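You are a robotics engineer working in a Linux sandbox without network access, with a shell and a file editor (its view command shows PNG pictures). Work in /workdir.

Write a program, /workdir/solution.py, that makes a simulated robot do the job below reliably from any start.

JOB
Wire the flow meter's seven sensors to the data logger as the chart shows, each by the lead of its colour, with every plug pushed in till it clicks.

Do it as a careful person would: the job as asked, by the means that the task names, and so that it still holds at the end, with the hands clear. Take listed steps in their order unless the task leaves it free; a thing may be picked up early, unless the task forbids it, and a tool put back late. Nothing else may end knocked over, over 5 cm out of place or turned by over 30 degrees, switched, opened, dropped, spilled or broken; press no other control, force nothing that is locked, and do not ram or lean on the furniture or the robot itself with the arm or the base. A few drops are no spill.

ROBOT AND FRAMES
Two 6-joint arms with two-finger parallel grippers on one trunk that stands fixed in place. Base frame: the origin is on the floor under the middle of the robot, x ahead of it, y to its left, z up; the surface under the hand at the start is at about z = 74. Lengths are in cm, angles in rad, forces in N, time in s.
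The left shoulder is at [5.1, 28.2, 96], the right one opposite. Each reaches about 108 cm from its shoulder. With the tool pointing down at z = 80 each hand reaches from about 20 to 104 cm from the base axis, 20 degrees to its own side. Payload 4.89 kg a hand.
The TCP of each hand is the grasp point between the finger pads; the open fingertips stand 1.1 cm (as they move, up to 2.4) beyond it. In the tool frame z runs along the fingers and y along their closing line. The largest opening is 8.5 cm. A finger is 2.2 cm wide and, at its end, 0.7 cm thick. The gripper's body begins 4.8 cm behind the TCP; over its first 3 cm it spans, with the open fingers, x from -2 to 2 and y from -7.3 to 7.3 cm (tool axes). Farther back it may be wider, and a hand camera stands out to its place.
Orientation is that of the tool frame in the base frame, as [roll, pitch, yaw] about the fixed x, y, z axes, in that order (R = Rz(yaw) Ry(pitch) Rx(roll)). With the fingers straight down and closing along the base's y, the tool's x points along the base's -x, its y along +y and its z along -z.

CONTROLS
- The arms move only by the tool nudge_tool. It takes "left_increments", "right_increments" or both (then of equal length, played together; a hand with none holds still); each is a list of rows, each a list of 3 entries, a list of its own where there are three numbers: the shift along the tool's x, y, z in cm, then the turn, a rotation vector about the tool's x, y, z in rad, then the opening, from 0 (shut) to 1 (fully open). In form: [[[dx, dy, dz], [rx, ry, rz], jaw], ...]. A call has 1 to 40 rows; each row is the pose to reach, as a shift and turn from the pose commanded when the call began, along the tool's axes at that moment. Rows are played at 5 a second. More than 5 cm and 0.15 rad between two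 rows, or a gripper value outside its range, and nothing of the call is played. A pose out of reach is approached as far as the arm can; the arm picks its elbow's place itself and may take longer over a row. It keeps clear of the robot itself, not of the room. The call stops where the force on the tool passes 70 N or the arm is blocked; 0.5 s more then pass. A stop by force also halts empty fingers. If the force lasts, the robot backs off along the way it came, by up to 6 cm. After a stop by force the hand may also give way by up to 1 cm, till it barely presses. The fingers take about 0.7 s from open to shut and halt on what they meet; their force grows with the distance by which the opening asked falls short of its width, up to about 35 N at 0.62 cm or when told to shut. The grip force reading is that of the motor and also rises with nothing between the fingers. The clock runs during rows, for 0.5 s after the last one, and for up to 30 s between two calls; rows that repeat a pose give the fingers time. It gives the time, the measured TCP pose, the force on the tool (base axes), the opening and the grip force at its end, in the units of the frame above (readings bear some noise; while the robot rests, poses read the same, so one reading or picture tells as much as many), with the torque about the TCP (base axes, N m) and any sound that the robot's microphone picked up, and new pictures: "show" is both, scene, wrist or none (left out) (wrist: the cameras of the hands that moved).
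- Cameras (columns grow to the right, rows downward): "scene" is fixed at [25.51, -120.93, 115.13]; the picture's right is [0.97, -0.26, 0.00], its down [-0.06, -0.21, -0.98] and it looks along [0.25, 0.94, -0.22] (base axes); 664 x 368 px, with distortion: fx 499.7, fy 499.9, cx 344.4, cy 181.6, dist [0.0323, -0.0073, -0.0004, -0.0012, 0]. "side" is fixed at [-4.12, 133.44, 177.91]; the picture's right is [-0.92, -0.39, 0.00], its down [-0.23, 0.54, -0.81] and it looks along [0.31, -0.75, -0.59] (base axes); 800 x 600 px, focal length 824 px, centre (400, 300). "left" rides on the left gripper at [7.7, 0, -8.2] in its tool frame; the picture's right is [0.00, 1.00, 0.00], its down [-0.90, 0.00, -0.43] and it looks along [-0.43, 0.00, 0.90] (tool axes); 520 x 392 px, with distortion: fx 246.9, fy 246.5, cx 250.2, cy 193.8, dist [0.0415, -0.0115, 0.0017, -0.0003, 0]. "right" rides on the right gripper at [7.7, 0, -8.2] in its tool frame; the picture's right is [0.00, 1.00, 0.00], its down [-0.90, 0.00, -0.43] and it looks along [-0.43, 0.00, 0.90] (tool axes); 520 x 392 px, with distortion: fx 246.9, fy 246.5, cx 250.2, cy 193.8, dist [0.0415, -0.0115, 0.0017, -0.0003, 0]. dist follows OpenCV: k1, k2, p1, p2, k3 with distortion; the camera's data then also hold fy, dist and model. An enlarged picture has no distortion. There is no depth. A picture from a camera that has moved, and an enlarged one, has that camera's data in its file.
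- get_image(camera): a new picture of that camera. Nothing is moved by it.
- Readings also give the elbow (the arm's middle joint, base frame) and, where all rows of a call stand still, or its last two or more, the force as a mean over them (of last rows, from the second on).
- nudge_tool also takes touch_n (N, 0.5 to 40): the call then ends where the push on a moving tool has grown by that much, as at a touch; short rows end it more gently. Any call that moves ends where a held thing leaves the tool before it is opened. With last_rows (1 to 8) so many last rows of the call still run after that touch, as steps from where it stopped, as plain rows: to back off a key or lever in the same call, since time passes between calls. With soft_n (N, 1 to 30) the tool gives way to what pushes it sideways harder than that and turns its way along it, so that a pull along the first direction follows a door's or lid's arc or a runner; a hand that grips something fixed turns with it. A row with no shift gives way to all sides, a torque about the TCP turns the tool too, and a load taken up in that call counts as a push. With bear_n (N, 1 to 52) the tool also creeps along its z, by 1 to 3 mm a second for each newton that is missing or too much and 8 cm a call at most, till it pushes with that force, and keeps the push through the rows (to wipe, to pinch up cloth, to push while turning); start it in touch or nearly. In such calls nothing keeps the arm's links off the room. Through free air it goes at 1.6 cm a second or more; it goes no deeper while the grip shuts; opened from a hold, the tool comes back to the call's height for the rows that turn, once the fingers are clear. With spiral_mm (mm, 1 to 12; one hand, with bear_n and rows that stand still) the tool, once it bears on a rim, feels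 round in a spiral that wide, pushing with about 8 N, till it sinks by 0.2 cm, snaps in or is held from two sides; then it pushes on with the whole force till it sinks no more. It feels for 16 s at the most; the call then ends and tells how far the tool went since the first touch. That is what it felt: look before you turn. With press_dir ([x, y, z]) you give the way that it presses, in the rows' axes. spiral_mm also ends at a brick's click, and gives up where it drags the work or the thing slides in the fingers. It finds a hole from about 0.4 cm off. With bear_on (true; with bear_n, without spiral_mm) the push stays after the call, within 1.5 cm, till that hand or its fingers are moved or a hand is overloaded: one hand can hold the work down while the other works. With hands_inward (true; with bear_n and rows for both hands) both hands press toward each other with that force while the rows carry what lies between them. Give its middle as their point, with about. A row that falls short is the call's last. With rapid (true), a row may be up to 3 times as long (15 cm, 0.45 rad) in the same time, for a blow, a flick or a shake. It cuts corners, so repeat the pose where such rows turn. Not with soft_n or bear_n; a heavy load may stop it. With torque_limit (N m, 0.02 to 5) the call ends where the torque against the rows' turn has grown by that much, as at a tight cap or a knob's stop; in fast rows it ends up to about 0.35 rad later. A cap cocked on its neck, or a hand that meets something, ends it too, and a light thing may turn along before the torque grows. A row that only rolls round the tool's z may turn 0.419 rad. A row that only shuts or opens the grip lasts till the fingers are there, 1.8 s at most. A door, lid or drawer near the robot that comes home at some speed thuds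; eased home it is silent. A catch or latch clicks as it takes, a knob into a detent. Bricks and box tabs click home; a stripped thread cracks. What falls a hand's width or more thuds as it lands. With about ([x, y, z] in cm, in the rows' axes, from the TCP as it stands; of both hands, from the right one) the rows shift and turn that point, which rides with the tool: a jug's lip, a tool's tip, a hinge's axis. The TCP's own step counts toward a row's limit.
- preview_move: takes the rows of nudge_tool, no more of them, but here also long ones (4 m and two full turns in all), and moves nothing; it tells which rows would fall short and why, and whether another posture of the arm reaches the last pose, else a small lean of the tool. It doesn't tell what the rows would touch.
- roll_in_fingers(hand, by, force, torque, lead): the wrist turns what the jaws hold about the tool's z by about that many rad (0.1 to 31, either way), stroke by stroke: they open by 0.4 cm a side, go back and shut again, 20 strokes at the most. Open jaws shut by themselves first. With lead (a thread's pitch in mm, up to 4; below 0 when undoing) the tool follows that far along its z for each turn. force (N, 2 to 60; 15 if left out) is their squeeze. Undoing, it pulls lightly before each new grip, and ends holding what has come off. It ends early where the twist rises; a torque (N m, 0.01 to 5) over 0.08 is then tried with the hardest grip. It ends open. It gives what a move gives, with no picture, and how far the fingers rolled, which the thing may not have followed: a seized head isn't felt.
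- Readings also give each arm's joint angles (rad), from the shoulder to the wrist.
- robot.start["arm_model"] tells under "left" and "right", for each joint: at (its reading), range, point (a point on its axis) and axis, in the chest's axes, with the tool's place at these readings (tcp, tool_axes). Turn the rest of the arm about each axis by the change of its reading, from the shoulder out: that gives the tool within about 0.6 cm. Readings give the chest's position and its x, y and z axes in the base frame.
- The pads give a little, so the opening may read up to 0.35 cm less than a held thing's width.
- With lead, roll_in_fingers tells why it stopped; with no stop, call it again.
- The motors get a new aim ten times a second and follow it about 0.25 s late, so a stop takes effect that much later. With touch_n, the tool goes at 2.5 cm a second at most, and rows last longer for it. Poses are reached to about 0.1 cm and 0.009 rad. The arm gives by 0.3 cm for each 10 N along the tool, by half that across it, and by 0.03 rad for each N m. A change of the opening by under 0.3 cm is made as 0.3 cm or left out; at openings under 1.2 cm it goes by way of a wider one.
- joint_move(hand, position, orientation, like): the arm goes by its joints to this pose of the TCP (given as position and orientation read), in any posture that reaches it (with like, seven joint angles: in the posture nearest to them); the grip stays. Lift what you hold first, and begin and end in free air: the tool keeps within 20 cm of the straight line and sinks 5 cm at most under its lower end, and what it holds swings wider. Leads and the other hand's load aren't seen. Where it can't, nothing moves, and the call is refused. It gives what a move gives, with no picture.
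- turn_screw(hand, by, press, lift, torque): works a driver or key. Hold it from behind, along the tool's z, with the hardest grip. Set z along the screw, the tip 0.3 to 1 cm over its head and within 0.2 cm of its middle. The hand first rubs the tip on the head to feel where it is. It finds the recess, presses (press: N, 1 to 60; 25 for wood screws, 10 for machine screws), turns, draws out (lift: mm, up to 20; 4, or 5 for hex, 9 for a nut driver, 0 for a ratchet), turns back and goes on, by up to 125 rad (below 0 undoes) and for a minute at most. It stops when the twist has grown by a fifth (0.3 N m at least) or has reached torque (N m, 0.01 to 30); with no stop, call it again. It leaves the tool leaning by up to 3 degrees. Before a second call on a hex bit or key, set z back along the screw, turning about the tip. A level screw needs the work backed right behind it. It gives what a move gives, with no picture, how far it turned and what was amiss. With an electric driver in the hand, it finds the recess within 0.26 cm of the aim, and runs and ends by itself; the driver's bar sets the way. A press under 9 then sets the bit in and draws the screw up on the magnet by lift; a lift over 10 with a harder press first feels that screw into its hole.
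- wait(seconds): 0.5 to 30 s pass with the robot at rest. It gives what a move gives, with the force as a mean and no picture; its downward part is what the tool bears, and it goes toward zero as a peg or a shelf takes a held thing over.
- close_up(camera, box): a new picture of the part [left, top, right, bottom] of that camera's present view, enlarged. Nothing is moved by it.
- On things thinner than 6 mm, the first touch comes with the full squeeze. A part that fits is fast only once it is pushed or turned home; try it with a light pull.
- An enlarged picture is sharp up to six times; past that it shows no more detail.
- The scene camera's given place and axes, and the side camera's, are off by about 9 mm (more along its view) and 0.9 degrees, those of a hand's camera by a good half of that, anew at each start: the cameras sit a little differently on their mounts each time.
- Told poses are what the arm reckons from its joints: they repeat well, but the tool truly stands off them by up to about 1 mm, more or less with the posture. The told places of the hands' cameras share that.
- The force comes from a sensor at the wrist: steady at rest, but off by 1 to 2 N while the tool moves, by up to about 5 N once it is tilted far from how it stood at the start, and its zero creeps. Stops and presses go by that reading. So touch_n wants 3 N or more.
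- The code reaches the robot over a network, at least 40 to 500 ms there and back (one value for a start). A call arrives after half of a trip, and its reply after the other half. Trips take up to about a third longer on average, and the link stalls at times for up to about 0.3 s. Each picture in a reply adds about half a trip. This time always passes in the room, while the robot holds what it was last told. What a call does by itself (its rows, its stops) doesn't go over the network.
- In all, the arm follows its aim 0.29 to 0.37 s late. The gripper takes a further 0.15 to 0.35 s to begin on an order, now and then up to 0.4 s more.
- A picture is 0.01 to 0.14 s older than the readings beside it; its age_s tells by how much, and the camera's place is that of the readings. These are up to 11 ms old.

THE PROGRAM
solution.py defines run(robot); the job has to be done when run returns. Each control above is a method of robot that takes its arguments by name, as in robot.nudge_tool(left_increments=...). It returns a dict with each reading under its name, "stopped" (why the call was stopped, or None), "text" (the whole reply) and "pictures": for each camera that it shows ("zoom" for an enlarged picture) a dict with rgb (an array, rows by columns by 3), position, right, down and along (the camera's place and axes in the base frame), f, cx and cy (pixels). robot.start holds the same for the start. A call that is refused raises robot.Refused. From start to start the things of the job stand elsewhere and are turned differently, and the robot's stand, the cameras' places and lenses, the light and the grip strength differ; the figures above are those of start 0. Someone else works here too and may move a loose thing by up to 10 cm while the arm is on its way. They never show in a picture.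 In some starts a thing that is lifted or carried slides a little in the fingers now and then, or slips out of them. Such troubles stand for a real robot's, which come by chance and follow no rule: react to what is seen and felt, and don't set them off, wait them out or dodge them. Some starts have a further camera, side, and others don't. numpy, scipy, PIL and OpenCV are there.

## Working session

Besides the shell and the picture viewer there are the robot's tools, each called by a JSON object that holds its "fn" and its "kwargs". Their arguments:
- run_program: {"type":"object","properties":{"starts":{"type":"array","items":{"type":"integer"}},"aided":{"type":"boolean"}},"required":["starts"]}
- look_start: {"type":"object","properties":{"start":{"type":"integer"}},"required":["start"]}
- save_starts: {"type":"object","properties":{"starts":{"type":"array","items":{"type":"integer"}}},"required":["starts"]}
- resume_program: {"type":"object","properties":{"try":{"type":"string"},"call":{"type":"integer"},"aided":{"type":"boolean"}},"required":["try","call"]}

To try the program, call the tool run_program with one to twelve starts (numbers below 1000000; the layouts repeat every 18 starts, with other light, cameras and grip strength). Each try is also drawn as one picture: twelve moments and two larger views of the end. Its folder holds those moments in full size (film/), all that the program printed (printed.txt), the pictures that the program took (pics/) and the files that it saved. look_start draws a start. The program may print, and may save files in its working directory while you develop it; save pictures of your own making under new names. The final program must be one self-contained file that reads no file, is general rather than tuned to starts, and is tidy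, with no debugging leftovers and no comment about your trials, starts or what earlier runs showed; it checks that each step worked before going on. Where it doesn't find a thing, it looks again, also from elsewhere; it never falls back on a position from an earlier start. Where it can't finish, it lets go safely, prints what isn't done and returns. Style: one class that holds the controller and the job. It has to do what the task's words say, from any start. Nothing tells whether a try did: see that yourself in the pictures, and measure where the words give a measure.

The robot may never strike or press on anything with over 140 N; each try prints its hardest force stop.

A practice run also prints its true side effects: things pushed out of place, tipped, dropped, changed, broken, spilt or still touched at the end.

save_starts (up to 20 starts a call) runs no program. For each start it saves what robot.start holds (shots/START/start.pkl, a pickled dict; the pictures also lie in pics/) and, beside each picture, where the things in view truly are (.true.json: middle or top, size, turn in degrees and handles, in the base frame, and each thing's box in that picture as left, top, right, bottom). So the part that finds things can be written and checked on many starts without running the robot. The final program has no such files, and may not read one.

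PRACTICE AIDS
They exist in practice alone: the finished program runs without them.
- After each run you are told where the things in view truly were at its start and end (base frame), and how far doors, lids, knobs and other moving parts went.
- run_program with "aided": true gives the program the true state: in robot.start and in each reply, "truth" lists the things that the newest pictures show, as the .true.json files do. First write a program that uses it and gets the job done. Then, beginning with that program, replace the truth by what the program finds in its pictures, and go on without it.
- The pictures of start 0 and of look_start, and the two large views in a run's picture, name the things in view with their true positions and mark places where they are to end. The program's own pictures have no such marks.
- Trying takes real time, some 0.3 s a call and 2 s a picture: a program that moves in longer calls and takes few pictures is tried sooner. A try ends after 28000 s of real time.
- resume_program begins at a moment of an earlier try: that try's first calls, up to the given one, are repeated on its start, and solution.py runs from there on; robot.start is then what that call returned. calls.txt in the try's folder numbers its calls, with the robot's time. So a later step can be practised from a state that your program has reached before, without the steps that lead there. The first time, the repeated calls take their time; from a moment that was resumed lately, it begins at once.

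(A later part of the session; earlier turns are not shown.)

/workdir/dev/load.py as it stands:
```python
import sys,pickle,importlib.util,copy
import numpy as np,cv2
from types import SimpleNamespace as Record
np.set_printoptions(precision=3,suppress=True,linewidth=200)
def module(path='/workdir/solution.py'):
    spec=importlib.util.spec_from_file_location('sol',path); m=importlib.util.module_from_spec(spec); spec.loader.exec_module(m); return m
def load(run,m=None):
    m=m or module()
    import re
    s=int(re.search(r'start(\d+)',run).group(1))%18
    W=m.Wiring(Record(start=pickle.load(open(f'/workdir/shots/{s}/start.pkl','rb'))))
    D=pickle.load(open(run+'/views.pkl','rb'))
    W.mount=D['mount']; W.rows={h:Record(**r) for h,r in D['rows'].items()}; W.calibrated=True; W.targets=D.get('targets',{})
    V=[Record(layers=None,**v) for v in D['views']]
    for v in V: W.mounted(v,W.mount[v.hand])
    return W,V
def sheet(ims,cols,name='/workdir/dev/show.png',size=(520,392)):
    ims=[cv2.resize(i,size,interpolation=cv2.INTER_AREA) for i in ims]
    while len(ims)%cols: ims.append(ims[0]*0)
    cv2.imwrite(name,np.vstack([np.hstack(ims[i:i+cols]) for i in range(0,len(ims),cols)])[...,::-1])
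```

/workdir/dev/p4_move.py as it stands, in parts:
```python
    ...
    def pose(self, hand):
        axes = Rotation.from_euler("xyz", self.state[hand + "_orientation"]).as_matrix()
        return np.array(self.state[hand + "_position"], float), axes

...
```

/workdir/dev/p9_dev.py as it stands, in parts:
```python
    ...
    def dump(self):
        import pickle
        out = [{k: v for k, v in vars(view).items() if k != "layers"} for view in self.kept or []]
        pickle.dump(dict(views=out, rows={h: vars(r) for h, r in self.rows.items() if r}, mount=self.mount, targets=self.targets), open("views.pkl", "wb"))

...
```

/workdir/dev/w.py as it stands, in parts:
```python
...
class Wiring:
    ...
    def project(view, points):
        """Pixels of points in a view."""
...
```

View /workdir/dev/show.png

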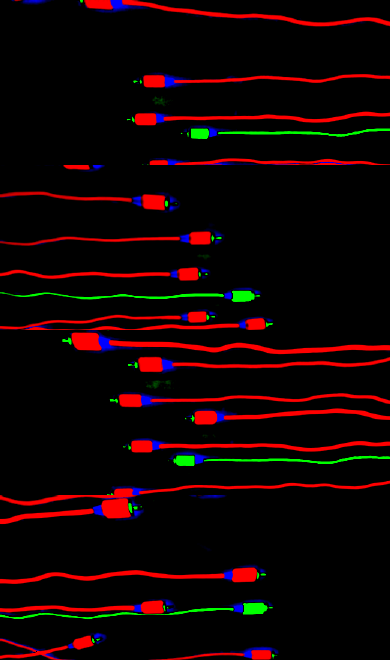

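{"fn": "run_program", "kwargs": {"starts": [0,1], "aided": true}}

```text
start 0: the program ran to its end; ended at 3171 s after 1104 calls; force stops 0; side effects: flow red lead a on the floor; flow red lead b on the floor; picture: runs/008_start0/film.png
truly, at the start (base frame, cm): red lead middle [45.5, -1.7, 74.2]; red plug middle [45.6, 30.3, 74.7], turned 180.0 degrees; red plug middle [45.3, -33.7, 74.7], turned 0.0 degrees; yellow lead middle [54.3, 7.6, 74.2]; yellow plug middle [54.8, 39.5, 74.7], turned 179.0 degrees; yellow plug middle [53.9, -24.4, 74.7], turned -1.0 degrees; blue lead middle [62.8, -6.4, 74.2]; blue plug middle [63.5, 25.6, 74.7], turned 179.0 degrees; blue plug middle [62.1, -38.4, 74.7], turned -1.0 degrees; green lead middle [52.0, 0.7, 74.2]; green plug middle [52.0, 32.7, 74.7], turned -180.0 degrees; green plug middle [52.1, -31.3, 74.7], turned 0.0 degrees; white lead middle [60.8, 7.0, 74.2]; white plug middle [60.8, 39.0, 74.7], turned 180.0 degrees; white plug middle [60.8, -25.0, 74.7], turned 0.0 degrees; purple lead middle [50.4, 8.6, 74.2]
truly, at the end (base frame, cm): red lead middle [54.7, -14.2, 0.4]; red plug middle [41.3, -7.6, 0.7], turned -99.0 degrees; red plug middle [38.3, -8.2, 0.8], turned 68.0 degrees; yellow lead middle [51.4, 5.9, 74.9]; yellow plug middle [52.7, 36.1, 74.7], turned 179.0 degrees; yellow plug middle [52.8, -9.0, 75.1], turned 53.0 degrees; blue lead middle [48.8, 5.2, 74.5]; blue plug middle [57.3, 28.7, 74.7], turned 131.0 degrees; blue plug middle [65.2, -1.0, 74.7], turned -59.0 degrees; green lead middle [49.0, 1.0, 74.3]; green plug middle [58.6, 27.5, 74.9], turned 100.0 degrees; green plug middle [52.1, -30.2, 74.7], turned 3.0 degrees; white lead middle [46.6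, 5.9, 74.4]; white plug middle [60.7, 15.7, 74.7], turned 39.0 degrees; white plug middle [58.0, -8.7, 75.2], turned -45.0 degrees; purple lead middle [41.7, -3.9, 72.4]
lof- lof- lof- lof- lpf- lof- lpf- lof- lpf- lof- lpf- lof- lwf- lof- lwf- lps- lpf- lpf- lof- lpf- lof- lwf- lbf- lof- lgf- lwf- lof- lws- lof- lgs- rbf- rbf- rbf- rbf- rrf- rbf- rbf- rws- rwf- rwf- rws- rwf- rws- rwf- rof- rys- ryf- rys- ryf- rys- ryf- rys- ryf- rys- rws- rwf- rof- rys- rws- rwf-

start 1: the program ran to its end; ended at 2469 s after 950 calls; force stops 0; side effects: flow red lead a on the floor; flow red lead b on the floor; flow purple lead a on the floor; flow purple lead b on the floor; picture: runs/008_start1/film.png
truly, at the start (base frame, cm): red lead middle [39.0, -20.4, 74.2]; red plug middle [40.2, 11.5, 74.7], turned 180.0 degrees; red plug middle [39.9, -52.1, 74.7], turned 5.0 degrees; yellow lead middle [61.1, 1.2, 74.2]; yellow plug middle [60.0, 33.2, 74.7], turned -175.0 degrees; yellow plug middle [61.7, -30.7, 74.7], turned 2.0 degrees; blue lead middle [60.0, -7.5, 74.2]; blue plug middle [58.7, 24.5, 74.7], turned -177.0 degrees; blue plug middle [60.8, -39.4, 74.7], turned 1.0 degrees; green lead middle [48.1, -7.3, 74.2]; green plug middle [47.7, 24.7, 74.7], turned -179.0 degrees; green plug middle [48.5, -39.3, 74.7], turned 0.0 degrees; white lead middle [55.4, -1.4, 74.2]; white plug middle [55.3, 30.6, 74.7], turned -180.0 degrees; white plug middle [55.5, -33.4, 74.7], turned 0.0 degrees; purple lead middle [42.3, -12.6, 74.2]
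truly, at the end (base frame, cm): red lead middle [32.5, 5.5, 0.2]; red plug middle [53.0, -9.5, 0.7], turned 70.0 degrees; red plug middle [41.1, 12.4, 0.7], turned 58.0 degrees; yellow lead middle [61.5, 1.2, 74.2]; yellow plug middle [60.0, 33.2, 74.7], turned -175.0 degrees; yellow plug middle [61.7, -30.7, 74.7], turned 1.0 degrees; blue lead middle [57.7, 0.3, 74.5]; blue plug middle [58.2, 31.9, 74.7], turned -177.0 degrees; blue plug middle [53.6, -31.2, 74.9], turned -25.0 degrees; green lead middle [44.5, -8.5, 74.4]; green plug middle [52.9, 13.6, 74.7], turned 75.0 degrees; green plug middle [47.6, -39.5, 74.7], turned -168.0 degrees; white lead middle [50.2, -5.9, 74.5]; white plug middle [53.0, 9.2, 74.7], turned 72.0 degrees; white plug middle [52.3, -27.5, 74.7], turned -110.0 degrees; purple lead middle [33.2, -8.9, 0.5]
lof- lof- lof- lpf- lof- lof- lpf- lpf- lof- lof- lwf- lof- lof- lof- lpf- lwe- lps- lpf- lps- lwf- lgf- lgf- lwf- lwf- lwf- lgf- lof- lgf- lgf- rbe- rbf- rws- rwf- rwf- rbs- rbs- rbs- rbs- rbs- rbs- rbs- rbs- rbs- rbs- rbs- rbs- rbs- rbs- rbs- rbs- rbs- rbs- rbs- rbs- rbs- rbs-
```

```bash
cd /workdir/runs/008_start0; ls; sed -n 1,60p trace.txt | cut -c1-260
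```

```text
calls.txt
film
film.png
pics
printed.txt
solution.py
trace.txt
views.pkl
 l 5.4 [38.13, 71.98, 108.02] [3.14, -0.002, -2.646] F [-0.1, -0.3, -0.2] w 8.51 0.1   
row r 7.3 [55.87, -15.86, 94.99] [-3.141, 0.499, 3.138] F [-0.7, -0.6, 0.5] w 8.51 0.1   
cal r 9.3 [62.57, -17.73, 88.72] [3.14, 0.349, -2.522] F [-0.1, -0.1, 1.1] w 8.51 0.1   
cal r 11.6 [56.45, -14.27, 83.78] [3.14, 0.903, -3.132] F [-0.3, -0.3, -0.1] w 8.51 0.0   
cal r 13.9 [62.41, -10.52, 88.71] [-3.135, 0.351, 2.553] F [-0.2, -0.3, 0.2] w 8.51 0.1   
# 13.9 calib right [ -0.38   0.11  -0.33   0.01  -0.     0.01  67.43 -14.49  77.56   0.     3.9 ] 0.05185865590777894 [8, 6, 8, 6]
chart r 16.4 [67.33, -6.59, 105.63] [3.14, 0.882, 3.14] F [-0.8, -0.6, -0.4] w 8.51 0.0   
chart r 20.8 [38.27, -72.03, 107.7] [3.131, 0.003, 2.644] F [0.2, 0.6, 0.7] w 8.51 0.2   
row l 24.7 [56.13, 24.05, 94.99] [3.14, 0.501, -3.136] F [-0.1, 0.2, 0.8] w 8.51 0.0   
cal l 27.5 [62.91, 19.57, 88.7] [3.14, 0.354, -2.555] F [-1.0, 0.5, 0.7] w 8.51 0.0   
cal l 29.8 [56.81, 23.09, 83.77] [-3.141, 0.897, 3.14] F [0.4, -0.3, 2.0] w 8.51 0.0   
cal l 32.1 [62.98, 26.68, 88.65] [-3.138, 0.353, 2.539] F [0.7, -0.4, 0.3] w 8.51 0.0   
# 32.1 calib left [-0.15  0.04 -0.88  0.01  0.   -0.   67.56 22.96 77.57  0.    4.5 ] 0.09767053767971845 [7, 5, 7, 5]
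# 32.1 labels [0.12 0.1  0.11 0.06 0.11 0.12 0.29] [0.4  0.72 0.31 0.27 0.05 0.25 0.75]
over l 34.5 [55.55, 32.99, 95.02] [3.138, -0.096, 3.14] F [0.0, -0.3, -0.6] w 8.51 0.1   
# 34.5 plugs left [('b', [-4.1, 2.3], 1.5), ('o', [-9.7, 6.7], 1.6), ('r', [-21.9, 7.1], 1.6), ('g', [-15.6, 9.5], 1.6), ('w', [-6.8, 15.8], 1.6), ('y', [-12.7, 16.3], 1.6), ('p', [-16.7, 17.4], 1.6)]
hover l 38.4 [57.91, 29.24, 82.34] [3.138, 0.171, -1.566] F [-0.8, 0.0, -0.1] w 2.23 0.0   
# 38.4 take orange True ('full', 0.0)
pick l 40.0 [57.89, 29.13, 79.47] [-3.138, 0.167, -1.595] F [-0.2, -0.1, 0.1] w 2.23 0.0   
pick l 42.7 [57.93, 29.13, 76.66] [3.137, 0.171, -1.587] F [-0.6, -0.2, 0.1] w 2.23 0.0   
pick l 44.0 [57.93, 29.13, 76.66] [3.137, 0.171, -1.587] F [-0.5, 0.0, 0.2] w 1.4 35.3   
carry l 52.9 [59.49, 16.39, 82.74] [3.079, -0.054, -2.594] F [0.4, 0.2, -0.3] w 1.4 34.8   
carry l 56.4 [60.24, 9.44, 82.71] [-3.14, -0.17, 3.14] F [-0.2, -0.2, -1.1] w 1.4 34.0   
held1 l 59.7 [64.21, 9.45, 79.49] [-3.14, -0.171, 3.14] F [-0.6, -0.6, -0.6] w 1.4 35.2   
push l 62.4 [65.18, 9.45, 79.51] [-3.141, -0.178, 3.14] F [-1.3, -0.7, -1.1] w 1.4 34.8   stopped in row 10 (left hand): the force on the tool changed by as much as was asked; the commanded pose now l
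push l 79.7 [65.19, 9.97, 79.75] [3.14, -0.187, -3.14] F [-7.8, 0.2, -4.0] w 1.4 34.9  [0.01, 0.5, 0.2] 
# 79.7 pushed orange [-2.63  0.52  0.24] False
push l 96.7 [65.2, 10.43, 80.03] [3.14, -0.187, -3.14] F [-7.3, 0.6, -3.5] w 1.4 34.7  [0.0, 0.49, 0.31] 
# 96.7 pushed orange [-2.62  0.98  0.52] False
held3 l 100.5 [58.55, 9.44, 79.61] [3.14, -0.157, -3.14] F [0.1, -0.1, -1.1] w 1.4 34.3   
lay l 102.8 [58.66, 9.4, 77.26] [3.14, -0.157, -3.14] F [-0.1, -0.6, 0.2] w 1.4 35.2   stopped in row 7 (left hand): the force on the tool changed by as much as was asked; the commanded pose now li
lay l 104.2 [58.65, 9.4, 77.26] [3.14, -0.157, -3.14] F [0.3, -0.6, -0.7] w 2.29 0.1   
lay l 106.1 [58.91, 9.46, 83.45] [3.14, -0.157, -3.14] F [0.0, -0.7, -0.9] w 2.29 0.0   
over l 109.3 [55.6, 32.86, 94.9] [3.14, -0.101, 3.137] F [0.0, -0.3, -0.3] w 8.51 0.0   
# 109.3 plugs left [('o', [-9.1, -12.8], -0.1), ('b', [-4.0, 2.3], 1.5), ('r', [-21.9, 7.0], 1.6), ('g', [-15.5, 9.4], 1.6), ('w', [-6.7, 15.8], 1.5), ('y', [-12.7, 16.3], 1.6), ('p', [-16.7, 17.4], 1.6)]
hover l 113.2 [58.1, 10.17, 82.48] [-3.138, 0.171, 3.04] F [0.1, -0.5, 0.1] w 2.2 0.0   
# 113.2 take orange True ('full', 0.0)
pick l 115.0 [58.06, 10.14, 79.4] [-3.138, 0.167, 3.007] F [-0.1, -0.9, 0.6] w 2.2 0.0   
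pick l 117.7 [58.08, 10.12, 76.74] [3.136, 0.169, 2.997] F [0.5, -0.3, -0.2] w 2.2 0.1   
pick l 119.2 [58.08, 10.12, 76.74] [3.136, 0.169, 2.997] F [0.7, -0.1, -0.1] w 1.4 34.8   
carry l 123.9 [60.28, 9.47, 82.68] [3.141, -0.166, -3.134] F [-0.8, -0.3, -1.1] w 1.37 35.0   
held1 l 127.0 [64.31, 9.36, 79.64] [3.141, -0.166, 3.14] F [-0.3, -0.4, -1.0] w 1.4 34.5   
push l 129.8 [65.33, 9.46, 79.54] [-3.136, -0.176, 3.138] F [-1.1, -0.6, -1.3] w 1.4 35.3   stopped in row 10 (left hand): the force on the tool changed by as much as was asked; the commanded pose now l
push l 147.1 [65.36, 9.93, 79.8] [3.141, -0.182, 3.138] F [-7.7, 0.3, -3.5] w 1.37 34.7  [0.0, 0.49, 0.25] 
# 147.1 pushed orange [-2.49  0.48  0.22] False
push l 163.0 [66.22, 9.45, 80.81] [-3.135, -0.361, 3.133] F [-4.0, 2.2, 2.5] w 1.4 34.4  [0.86, -0.46, 1.0] stopped in row 5 (left hand): it sank and bears again, or is held from two sides; the commanded pose is now th
# 163.0 pushed orange [-1.98 -0.01  1.31] False
held3 l 167.3 [58.36, 9.47, 79.48] [-3.138, -0.168, 3.136] F [0.9, -0.6, -0.9] w 1.37 34.5   
lay l 169.6 [58.42, 9.5, 77.26] [-3.138, -0.168, 3.138] F [-0.4, -0.8, 0.3] w 1.37 35.3   stopped in row 7 (left hand): the force on the tool changed by as much as was asked; the commanded pose now li
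lay l 170.9 [58.41, 9.5, 77.26] [-3.138, -0.168, 3.138] F [0.1, -0.9, 0.0] w 2.29 0.0   
lay l 172.8 [58.63, 9.48, 83.45] [-3.138, -0.168, 3.138] F [0.0, -0.3, -0.8] w 2.29 0.2   
over l 176.0 [55.6, 32.82, 94.95] [3.138, -0.105, -3.14] F [0.2, -1.0, -0.5] w 8.51 0.0   
# 176.0 plugs left [('o', [-9.6, -13.1], -0.1), ('b', [-4.1, 2.3], 1.5), ('r', [-21.9, 7.0], 1.6), ('g', [-15.6, 9.4], 1.6), ('w', [-6.7, 15.8], 1.5), ('y', [-12.7, 16.3], 1.6), ('p', [-16.7, 17.4], 1.6)]
hover l 178.9 [57.45, 9.88, 82.4] [3.141, 0.173, 3.049] F [0.5, -0.3, 0.3] w 2.23 0.0   
# 178.9 take orange True ('full', 0.0)
pick l 180.5 [57.7, 9.7, 79.44] [-3.14, 0.173, 3.021] F [0.1, -0.2, 0.3] w 2.23 0.1   
pick l 183.2 [57.56, 9.71, 76.69] [-3.14, 0.173, 3.021] F [0.2, -0.8, 0.7] w 2.23 0.1   
pick l 184.7 [57.56, 9.71, 76.69] [-3.14, 0.164, 3.021] F [0.8, -1.1, 0.5] w 1.37 34.8   
carry l 189.6 [60.21, 9.47, 82.8] [-3.138, -0.162, 3.14] F [0.1, -0.4, -0.7] w 1.4 34.7   
held1 l 192.9 [64.26, 9.46, 79.51] [3.137, -0.159, -3.141] F [-0.8, -0.4, -0.7] w 1.4 34.7   
```

```bash
cd /workdir/runs; for s in 0 1; do ls -l --time-style=full-iso 008_start$s 008_start$s/pics | awk '{print $7,$9}' | sed -n '2,9p;12p;$p' | cut -c1-8,19-; echo; done; nproc; grep -h -o "stopped in row [0-9]* ([a-z]* hand): .\{0,70\}" 008_start*/trace.txt | sed 's/row [0-9]*//' | sort | uniq -c; grep -c snap 008_start*/trace.txt
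```

```text
 
00:00:00 calls.txt
03:15:51 film
00:00:00 film.png
03:14:45 pics
03:14:43 printed.txt
01:12:55 solution.py
03:14:47 trace.txt
 
00:00:00 997_right.png

 
00:00:00 calls.txt
02:43:05 film
00:00:00 film.png
02:42:10 pics
02:42:07 printed.txt
01:12:56 solution.py
02:42:12 trace.txt
 
00:00:00 997_zoom.png

2
     62 stopped in  (left hand): it sank and bears again, or is held from two sides; the commanded pose
    102 stopped in  (left hand): the force on the tool changed by as much as was asked; the commanded p
     13 stopped in  (right hand): it sank and bears again, or is held from two sides; the commanded pose
     45 stopped in  (right hand): the force on the tool changed by as much as was asked; the commanded p
008_start0/trace.txt:0
008_start1/trace.txt:0
```

View /workdir/runs/008_start1/film.png

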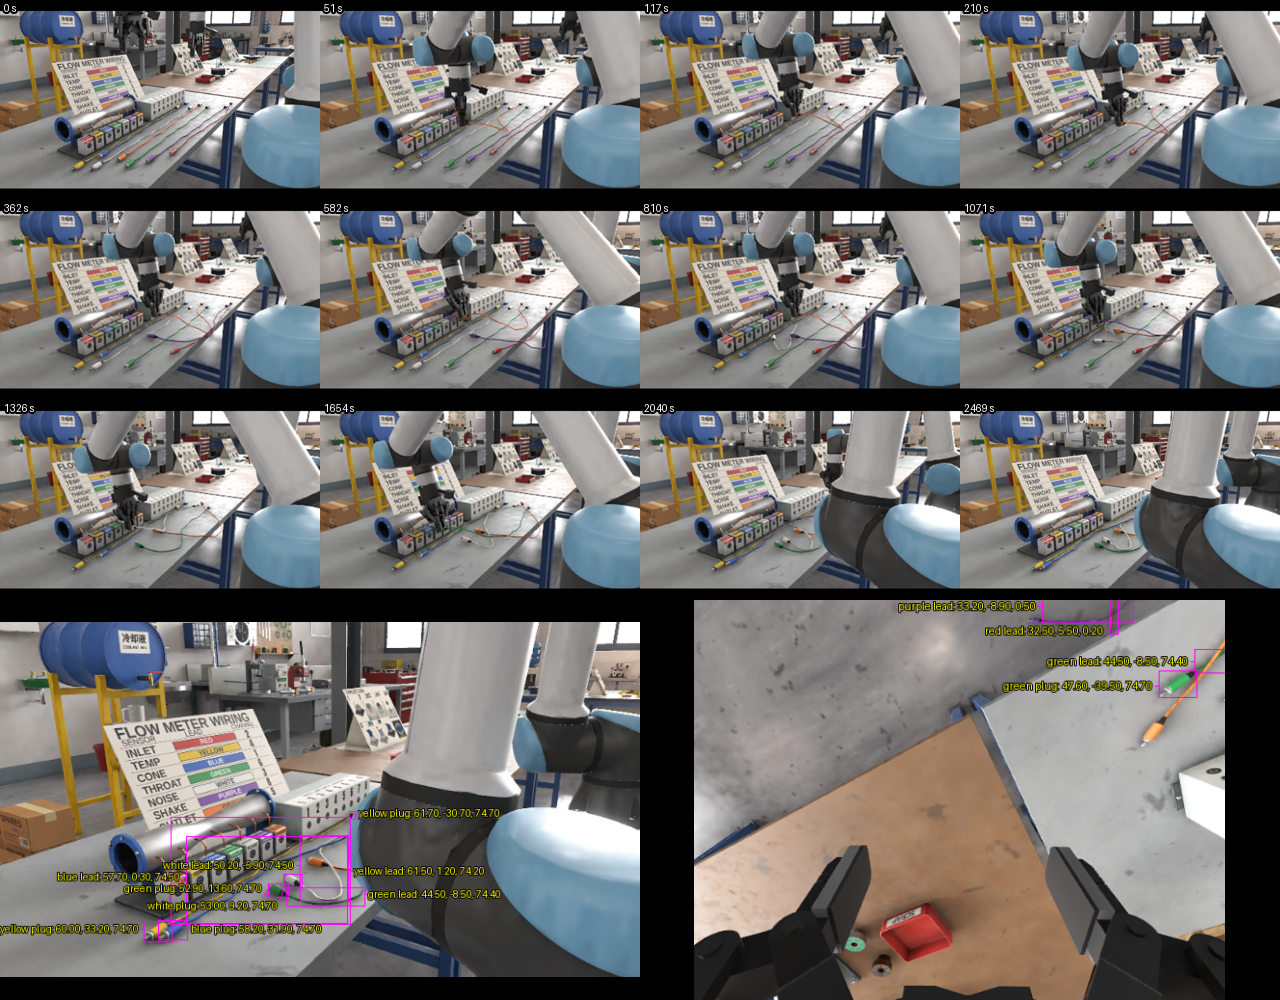

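```bash
cd /workdir/dev; ls -la ../runs/008_start*/views.pkl; cat > t10.py <<'E'
from load import *
ims=[]
for s in (0,1):
    W,V=load(f'/workdir/runs/008_start{s}')
    O=[v for v in V if v.tag=='over']
    for k in ((0,1,4,5,7,13) if s==0 else (0,1,3,4,8,11)):
        im=O[k].rgb[::-1,::-1].copy(); cv2.putText(im,f'{s}:{k} t{O[k].time:.0f}',(5,20),0,0.6,(255,255,0),2); ims.append(im)
sheet(ims,3)
E
python3 t10.py
```

```text
-rw-r--r-- 1 agent agent 199884072 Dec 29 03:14 ../runs/008_start0/views.pkl
-rw-r--r-- 1 agent agent 169747455 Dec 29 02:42 ../runs/008_start1/views.pkl
```

View /workdir/dev/show.png

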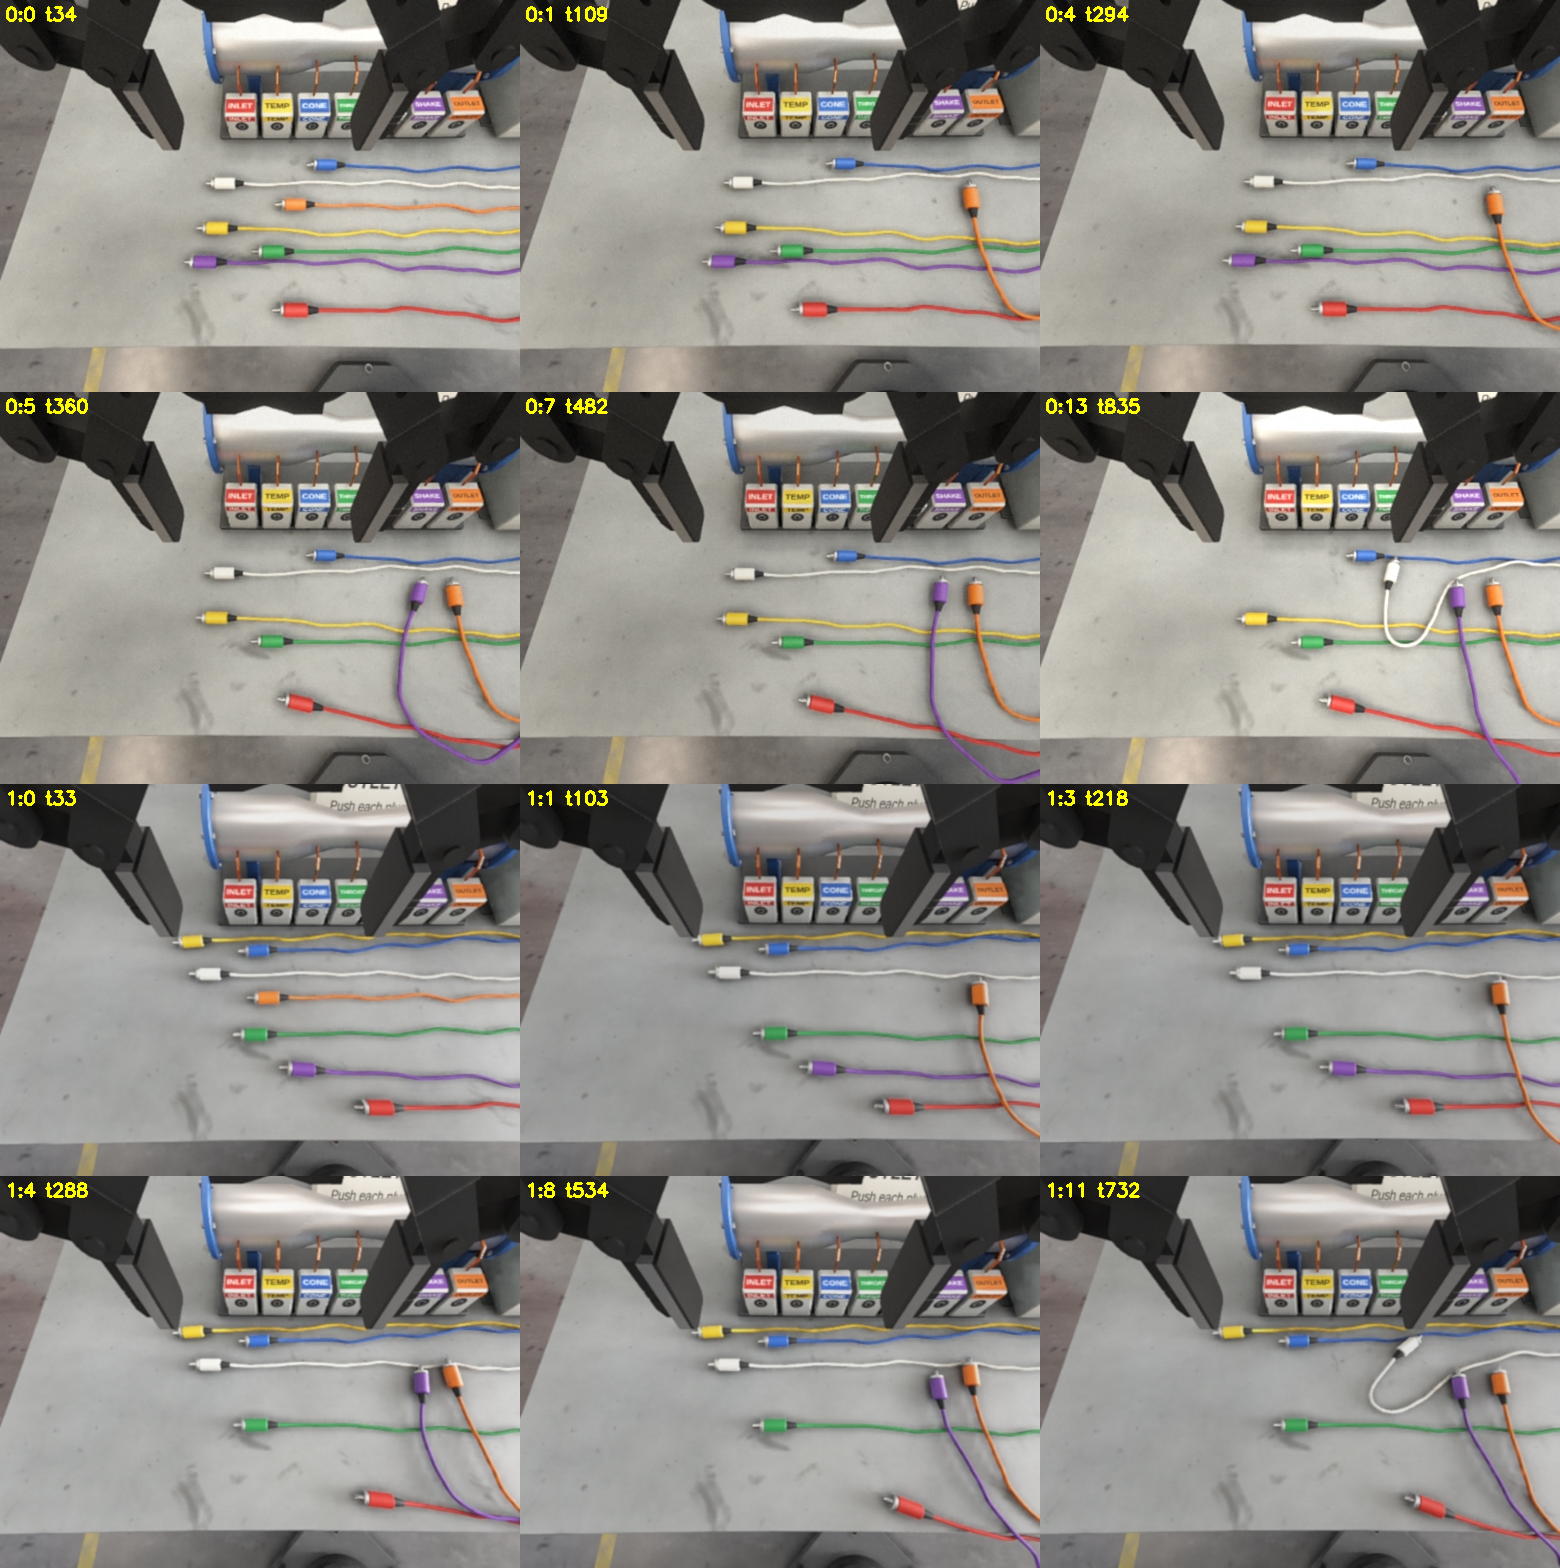

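```bash
cd /workdir/dev; grep -n "take blue" -A12 ../runs/008_start1/trace.txt | sed -n '1,14p;60,76p' | cut -c1-200; cat > t11.py <<'E'
from load import *
ims=[]
W,V=load(f'/workdir/runs/008_start0')
H=[v for v in V if v.tag.startswith('held')]
print(len(H))
for k in (0,1,2,3, 48,49,50,51, 88,89,90,91):
    im=H[k].rgb.copy(); cv2.putText(im,f'{H[k].tag} t{H[k].time:.0f}',(5,20),0,0.6,(255,255,0),2); ims.append(im)
sheet(ims,4,size=(440,332))
print(H[49].truth)
E
python3 t11.py | cut -c1-900
```

```text
537:# 1750.7 take blue True ('ends', 4.1)
538-pick r 1752.3 [60.69, -39.19, 79.46] [3.136, 0.106, -3.096] F [-0.1, 0.2, 1.5] w 5.0 0.1   
539-pick r 1754.6 [60.7, -39.21, 77.09] [3.14, 0.098, -3.096] F [0.0, -0.4, 1.5] w 5.0 0.1   
540-pick r 1757.1 [60.75, -39.24, 77.44] [-3.138, 0.108, -3.096] F [0.5, 0.2, 9.6] w 3.0 33.2   
541-# 1757.1 shift blue [-10.    -9.66   0.75] 3.0
542-carry r 1763.2 [52.31, -34.24, 78.71] [-3.14, 0.095, -3.087] F [-0.1, 0.2, 1.3] w 3.0 32.9   
543-lay r 1764.4 [52.36, -34.27, 78.3] [-3.138, 0.095, -3.087] F [-0.3, -0.2, 2.3] w 3.0 32.9   stopped in row 3 (right hand): the force on the tool changed by as much as was asked; the commanded pose
544-lay r 1766.0 [52.35, -34.28, 78.31] [-3.138, 0.095, -3.087] F [-0.4, -0.2, 1.4] w 5.0 0.0   
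545-lay r 1767.8 [52.2, -34.2, 83.43] [-3.138, 0.095, -3.087] F [-0.2, 0.0, 0.6] w 5.0 0.0   
546-over r 1769.4 [50.56, -34.6, 95.0] [3.14, -0.103, 3.135] F [0.1, -0.2, 1.7] w 8.48 0.0   
547-# 1769.4 plugs right [('y', [-0.9, -5.9], -1.3), ('b', [-11.5, -10.9], -1.9), ('w', [-10.1, -13.4], -1.8), ('g', [-15.0, -14.8], -1.4), ('o', [-9.3, -18.9], -0.9)]
548-hover r 1773.9 [51.22, -34.98, 82.42] [3.14, 0.173, 1.241] F [0.1, 0.1, 0.6] w 2.24 0.0   
549:# 1773.9 take blue True ('full', 0.13)
550-pick r 1775.7 [51.28, -35.26, 79.4] [-3.136, 0.169, 1.099] F [0.0, 0.0, 1.3] w 2.24 0.1   
635-carry r 2013.1 [53.57, -34.06, 78.98] [3.138, -0.002, 1.339] F [-0.6, 0.3, 0.8] w 1.4 32.4   
636-lay r 2014.8 [53.54, -34.05, 77.2] [3.138, -0.002, 1.339] F [-0.4, 0.1, 1.4] w 1.4 33.0   
637-lay r 2016.2 [53.54, -34.05, 77.2] [3.138, -0.002, 1.339] F [-0.4, 0.4, 1.4] w 2.16 0.0   
638-lay r 2018.1 [53.53, -34.06, 83.47] [3.138, -0.002, 1.339] F [0.3, 0.3, 0.8] w 2.16 0.1   
639-over r 2021.8 [50.65, -34.51, 94.96] [3.14, -0.101, 3.141] F [0.1, 0.0, 1.1] w 8.48 0.1   
640-# 2021.8 plugs right [('w', [-10.0, 0.0], -0.9), ('y', [-0.8, -5.8], -1.3), ('b', [-9.0, -9.6], -1.7), ('g', [-15.0, -14.8], -1.4), ('o', [-9.3, -18.9], -0.9)]
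641-hover r 2026.3 [53.48, -34.11, 82.43] [-3.138, 0.0, 1.407] F [0.0, 0.1, 1.9] w 2.2 0.0   
642:# 2026.3 take blue True ('shallow', 2.5)
643-pick r 2028.0 [53.6, -34.26, 79.44] [3.14, -0.007, 1.334] F [0.0, 0.2, 1.5] w 2.2 0.0   
644-pick r 2030.5 [53.52, -34.27, 76.9] [3.14, 0.002, 1.326] F [-0.1, -0.3, 1.5] w 2.2 0.0   
645-pick r 2031.9 [53.52, -34.26, 76.9] [3.14, 0.002, 1.326] F [-0.1, -0.3, 1.2] w 1.4 33.1   
646-# 2031.9 shift blue [-9.   -7.75  0.75] 1.4
647-carry r 2034.8 [53.56, -32.26, 78.98] [3.14, 0.002, 1.335] F [-0.3, -0.2, 0.9] w 1.4 33.0   
648-lay r 2036.5 [53.56, -32.27, 77.16] [3.141, 0.002, 1.344] F [0.5, 0.4, 1.5] w 1.4 32.7   
649-lay r 2038.5 [53.56, -32.27, 77.16] [3.141, 0.002, 1.344] F [0.6, 0.8, 1.6] w 2.16 0.0   
650-lay r 2040.5 [53.55, -32.27, 83.44] [3.141, 0.002, 1.344] F [0.3, 0.1, 0.8] w 2.16 0.0   
651-over r 2044.2 [50.56, -34.51, 95.03] [-3.141, -0.105, 3.138] F [0.1, 0.5, 1.4] w 8.52 0.1   
192
[{'name': 'red lead', 'centre': [42.6, -2.0, 74.0], 'corners': [[44.8, 27.0, 74.7], [45.2, -31.2, 74.7], [45.2, -31.2, 74.7], [44.8, 27.0, 74.7]], 'top_z': 74.7}, {'name': 'red plug', 'centre': [45.3, 29.5, 74.7], 'size': [1.5, 1.5, 5.0], 'yaw': 168.0, 'tilt': 90, 'foot_top_z': [73.7, 75.7]}, {'name': 'red plug', 'centre': [45.3, -33.6, 74.7], 'size': [1.5, 1.5, 5.0], 'yaw': 2.0, 'tilt': 90, 'foot_top_z': [73.7, 75.7]}, {'name': 'yellow lead', 'centre': [53.7, 7.5, 74.2], 'corners': [[54.8, 37.1, 74.7], [53.9, -21.9, 74.7], [53.9, -21.9, 74.7], [54.8, 37.1, 74.7]], 'top_z': 74.7}, {'name': 'yellow plug', 'centre': [54.8, 39.5, 74.7], 'size': [1.5, 1.5, 5.0], 'yaw': 179.0, 'tilt': 90, 'foot_top_z': [73.7, 75.7]}, {'name': 'yellow plug', 'centre': [53.9, -24.4, 74.7], 'size': [1.5, 1.5, 5.0], 'yaw': -1.0, 'tilt': 90, 'foot_top_z': [73.7, 75.7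]}, {'name': 'blue lead', 'centre': [62.8, -6.4,
```

View /workdir/dev/show.png

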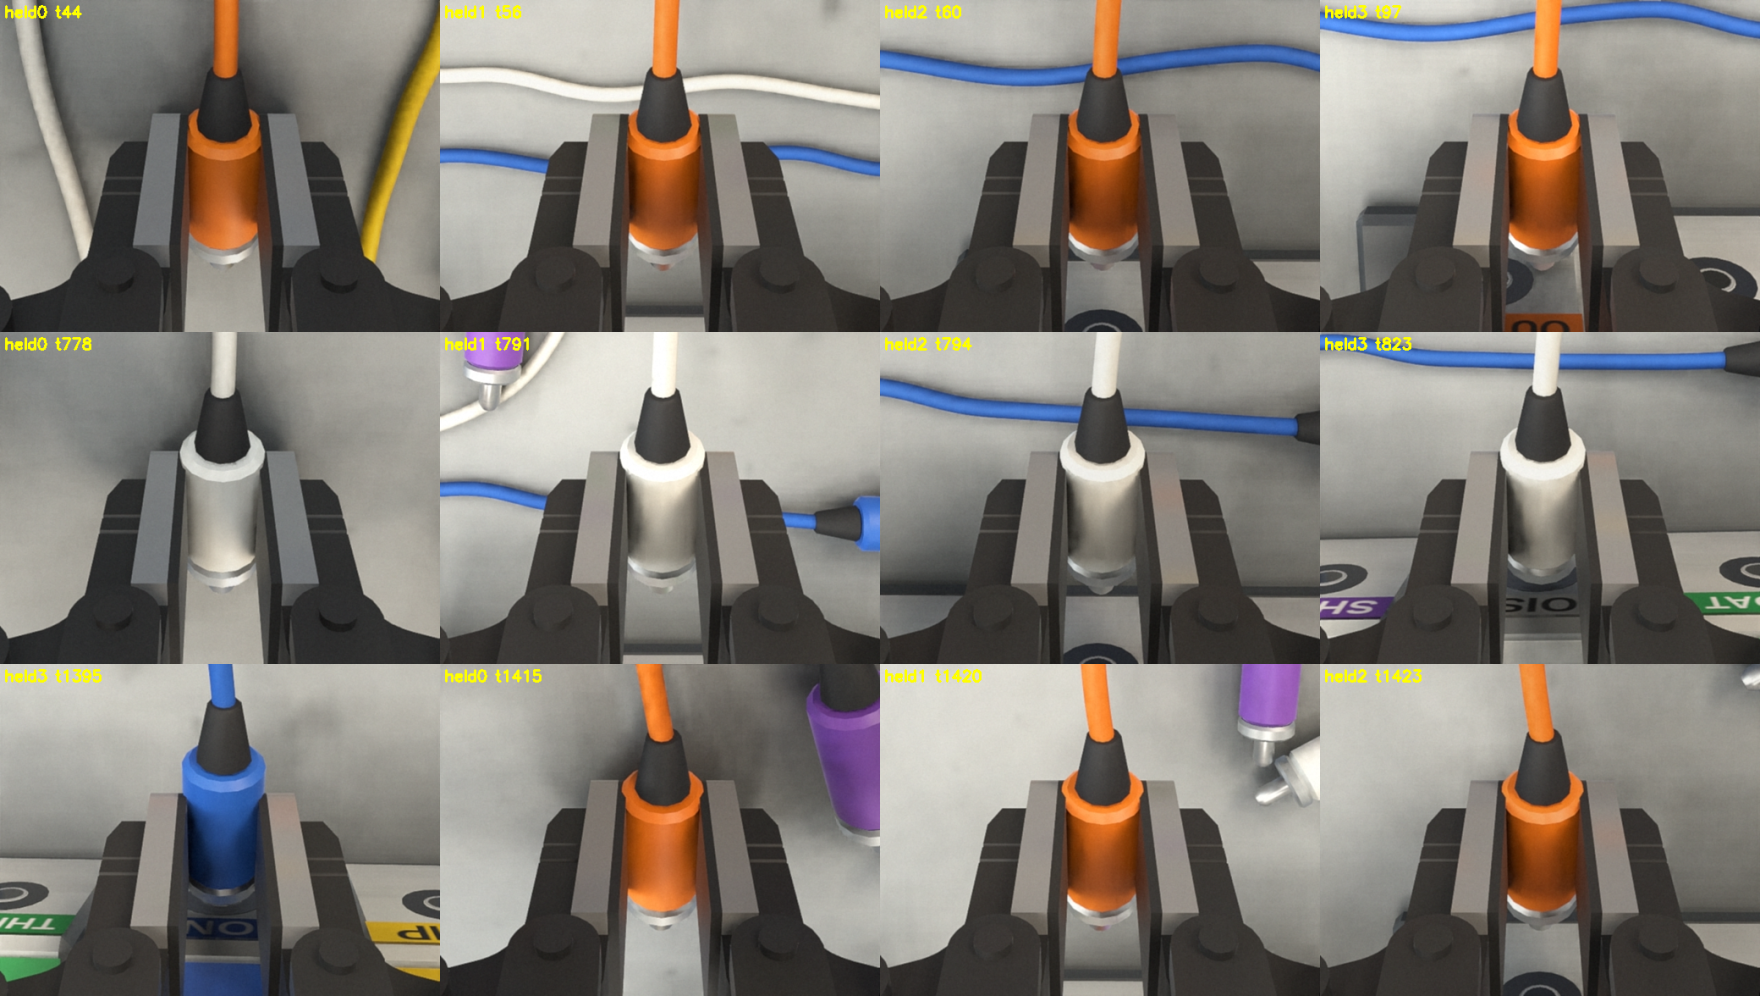

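```bash
cd /workdir/runs; for d in 006_start*; do echo $d $(stat -c %y $d/solution.py | cut -c12-19) $(stat -c %y $d/views.pkl | cut -c12-19) $(stat -c %y $d/film | cut -c12-19) $(tail -1 $d/calls.txt | cut -c1-40); done; cd ../dev; cat > t12.py <<'E'
from load import *
for s in (0,1):
    W,V=load(f'/workdir/runs/008_start{s}')
    out=[];ref=None
    for v in V:
        if not v.tag.startswith('held'): continue
        p,R=v.pose
        T=[t for t in v.truth if 'plug' in t['name'] and np.linalg.norm(np.array(t['centre'])-p-2*R[:,2])<1.2]
        if not T: continue
        l=(np.array(T[0]['centre'])-p)@R
        if v.tag=='held0': out.append([T[0]['name'][0]])
        if out: out[-1].append(f"{l[0]:.1f},{l[1]:.1f},{l[2]:.1f},{T[0]['tilt']}")
    for o in out:
        if len(o)>3: print(s,*o)
E
python3 t12.py
```

```text
006_start1 00:57:01 00:57:35 00:57:40 25 34.9 s get_image
006_start10 00:56:36 00:57:10 00:57:15 25 35.1 s get_image
006_start11 00:57:01 00:57:37 00:57:42 25 40.6 s get_image
006_start13 00:57:24 00:57:55 00:58:00 25 37.9 s get_image
006_start14 00:56:37 00:57:13 00:57:18 25 39.1 s get_image
006_start16 00:57:23 00:57:57 00:58:02 25 40.6 s get_image
006_start17 00:57:01 00:57:36 00:57:41 25 37.8 s get_image
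006_start3 00:57:23 00:57:55 00:58:00 25 39.4 s get_image
006_start5 00:57:00 00:57:34 00:57:38 25 34.9 s get_image
006_start8 00:56:37 00:57:15 00:57:21 25 44.2 s get_image
006_start9 00:56:36 00:57:14 00:57:19 25 41.9 s get_image
0 w -0.1,0.0,2.1,90 -0.1,0.0,2.1,70 -0.1,0.1,2.1,69 0.1,0.1,2.2,58
0 w -0.2,0.1,2.1,90 -0.2,0.1,2.1,71 -0.2,0.1,2.0,72 0.1,0.1,2.1,44
0 w 0.1,0.1,1.9,89 0.1,0.1,1.9,70 0.1,0.1,1.9,70
0 b -0.2,0.1,2.4,90 -0.1,0.0,2.4,70 -0.1,0.1,2.4,71 0.3,0.1,2.4,61
0 g -0.3,0.1,2.1,90 -0.2,0.1,2.1,70 -0.2,0.1,2.1,71 -0.2,0.0,2.1,70
0 b -0.3,-0.0,2.3,90 -0.2,-0.1,2.2,71 -0.2,-0.0,2.3,70 -0.2,-0.0,2.2,75
0 b -0.4,-0.0,2.0,85 -0.3,-0.0,2.0,66 -0.3,0.0,2.0,66 -0.2,-0.0,2.0,65
0 b -0.3,-0.0,2.0,85 -0.3,-0.0,2.0,66 -0.3,-0.1,2.0,66 -0.3,-0.0,2.0,63
0 b -0.3,-0.0,2.0,85 -0.3,-0.0,2.0,66 -0.2,-0.0,1.9,66 -0.2,-0.1,2.0,61
0 r -0.2,-0.0,2.1,90 -0.2,-0.0,2.0,71 -0.2,-0.0,2.1,70 -0.2,0.0,2.1,70
0 b -0.4,-0.0,2.0,87 -0.3,0.0,2.1,68 -0.4,-0.1,2.0,68 -0.4,0.0,2.0,64
0 b -0.3,-0.0,2.0,88 -0.3,0.0,2.0,69 -0.3,-0.0,2.0,69 -0.3,-0.1,2.1,64
0 w -0.2,-0.0,2.1,90 -0.2,-0.1,2.0,71 -0.2,-0.0,2.1,71 -0.2,0.0,2.1,67
0 w -0.2,-0.0,1.9,87 -0.3,-0.0,2.0,67 -0.2,-0.0,1.9,67 -0.2,-0.0,2.0,66
0 w -0.2,-0.1,2.0,86 -0.1,-0.1,2.0,66 -0.2,-0.1,2.0,66 -0.2,0.0,2.0,64
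0 w -0.3,0.0,2.0,86 -0.2,0.0,2.0,67 -0.2,-0.1,1.9,66 -0.2,-0.1,2.0,67
0 y -0.1,0.0,1.8,83 -0.0,-0.0,1.8,63 -0.1,0.0,1.8,63 0.0,-0.0,1.8,62
0 y -0.2,0.0,2.0,86 -0.2,0.1,1.9,68 -0.2,-0.0,2.0,68 -0.1,0.0,2.0,66
0 y -0.1,-0.0,1.8,77 -0.1,-0.0,1.7,57 -0.1,-0.0,1.8,57 -0.0,0.0,1.8,57
0 y 0.3,-0.0,1.3,60 0.3,-0.0,1.3,41 0.3,-0.1,1.3,41 0.3,-0.0,1.3,42
0 w -0.1,-0.0,1.9,88 0.1,0.0,1.9,68 0.0,0.0,1.9,68 0.0,-0.1,1.9,69
0 w -0.1,-0.0,1.9,83 0.0,-0.1,1.9,63 -0.0,-0.0,1.9,64 0.0,-0.0,1.9,62
1 w -0.1,-0.1,2.1,90 -0.1,-0.0,2.2,71 -0.1,-0.0,2.1,70 0.1,0.0,2.2,46
1 w -0.1,-0.0,2.0,90 -0.0,0.0,2.0,71 -0.1,0.0,2.0,71 0.1,-0.0,2.0,55
1 g -0.4,-0.0,2.0,90 -0.4,-0.0,2.0,71 -0.3,-0.0,2.0,71 0.2,-0.0,2.1,45
1 g -0.2,-0.0,2.1,90 -0.2,0.1,2.1,70 -0.3,-0.0,2.1,70 0.0,0.0,2.1,44
1 w -0.0,-0.0,1.9,90 -0.0,-0.0,1.9,71 -0.0,-0.0,1.9,71 0.4,-0.0,1.9,74
1 w -0.1,0.0,2.0,90 -0.0,-0.0,2.0,71 -0.0,-0.0,2.0,71 0.2,0.0,2.0,56
1 w -0.1,0.0,2.0,90 -0.1,-0.0,2.0,71 -0.1,0.0,2.0,71 0.2,-0.0,1.9,54
1 g -0.2,0.1,2.1,90 -0.2,0.0,2.0,71 -0.1,0.0,2.0,71 0.1,0.0,2.0,55
1 g -0.3,-0.0,2.0,90 -0.2,0.0,2.0,71 -0.3,-0.1,1.9,71 0.3,0.0,1.9,62
1 g -0.1,-0.0,2.0,89 -0.2,-0.0,1.9,70 -0.1,0.0,2.0,70 0.1,0.1,2.1,46
1 w -0.3,-0.0,2.1,90 -0.3,0.0,2.1,71 -0.3,-0.0,2.1,71 -0.2,-0.0,2.1,71
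1 w -0.2,-0.0,2.1,90 -0.2,0.1,2.1,71 -0.2,-0.0,2.1,71 -0.1,-0.0,2.1,70
```

```bash
cd /workdir/dev; cat > t13.py <<'E'
from load import *
# collect in-hand samples with truth into a small file
S=[]
for s in (0,1):
    W,V=load(f'/workdir/runs/008_start{s}')
    for v in V:
        if not v.tag.startswith('held'): continue
        p,R=v.pose
        T=[t for t in v.truth if 'plug' in t['name'] and np.linalg.norm(np.array(t['centre'])-p-2*R[:,2])<1.2]
        L=[t for t in v.truth if T and t['name']==T[0]['name'].replace('plug','lead')]
        v.t=T[0] if T else None; v.lead=L[0] if L else None; v.truth=None; v.s=s
        if v.opening<2: S.append(v)
pickle.dump(S,open('held.pkl','wb')); print(len(S),sum(v.t is not None for v in S))
v=[v for v in S if v.t][1]; print(v.t,v.lead)
ims=[]
for v in [v for v in S if v.t and v.tag=='held0' and v.t['tilt']==90][:12:3]:
    c=np.array(v.t['centre']); c[2]=74.75; a=-v.pose[1][:,0]*[1,1,0]; a/=np.linalg.norm(a); n=np.cross([0,0,1],a)
    c=c-n*((c-v.pose[0])@n)
    im=cv2.resize(v.rgb,None,fx=2,fy=2,interpolation=cv2.INTER_CUBIC)
    for al,r in ((-2.47,0.22),(-1.28,0.5),(-1.15,0.75),(1.28,0.72),(1.62,0.66),(2.52,0.2)):
        t=np.linspace(0,6.28,30)[:,None]
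        for q in W.project(v,c+al*a+r*(np.sin(t)*n+np.cos(t)*[0,0,1])): cv2.circle(im,(int(q[0]*2+1),int(q[1]*2+1)),1,(255,0,255),-1)
    ims.append(im[100:700,370:670])
sheet(ims,4,size=(400,800))
E
python3 t13.py
```

```text
329 169
{'name': 'white plug', 'centre': [60.0, 18.5, 80.6], 'size': [1.5, 1.5, 5.0], 'yaw': 51.0, 'tilt': 70, 'foot_top_z': [78.8, 82.4]} {'name': 'white lead', 'centre': [59.2, 2.4, 75.5], 'corners': [[51.1, 18.1, 79.3], [60.2, -24.6, 74.7], [60.2, -24.6, 74.7], [57.7, 18.5, 81.5]], 'top_z': 81.7}
```

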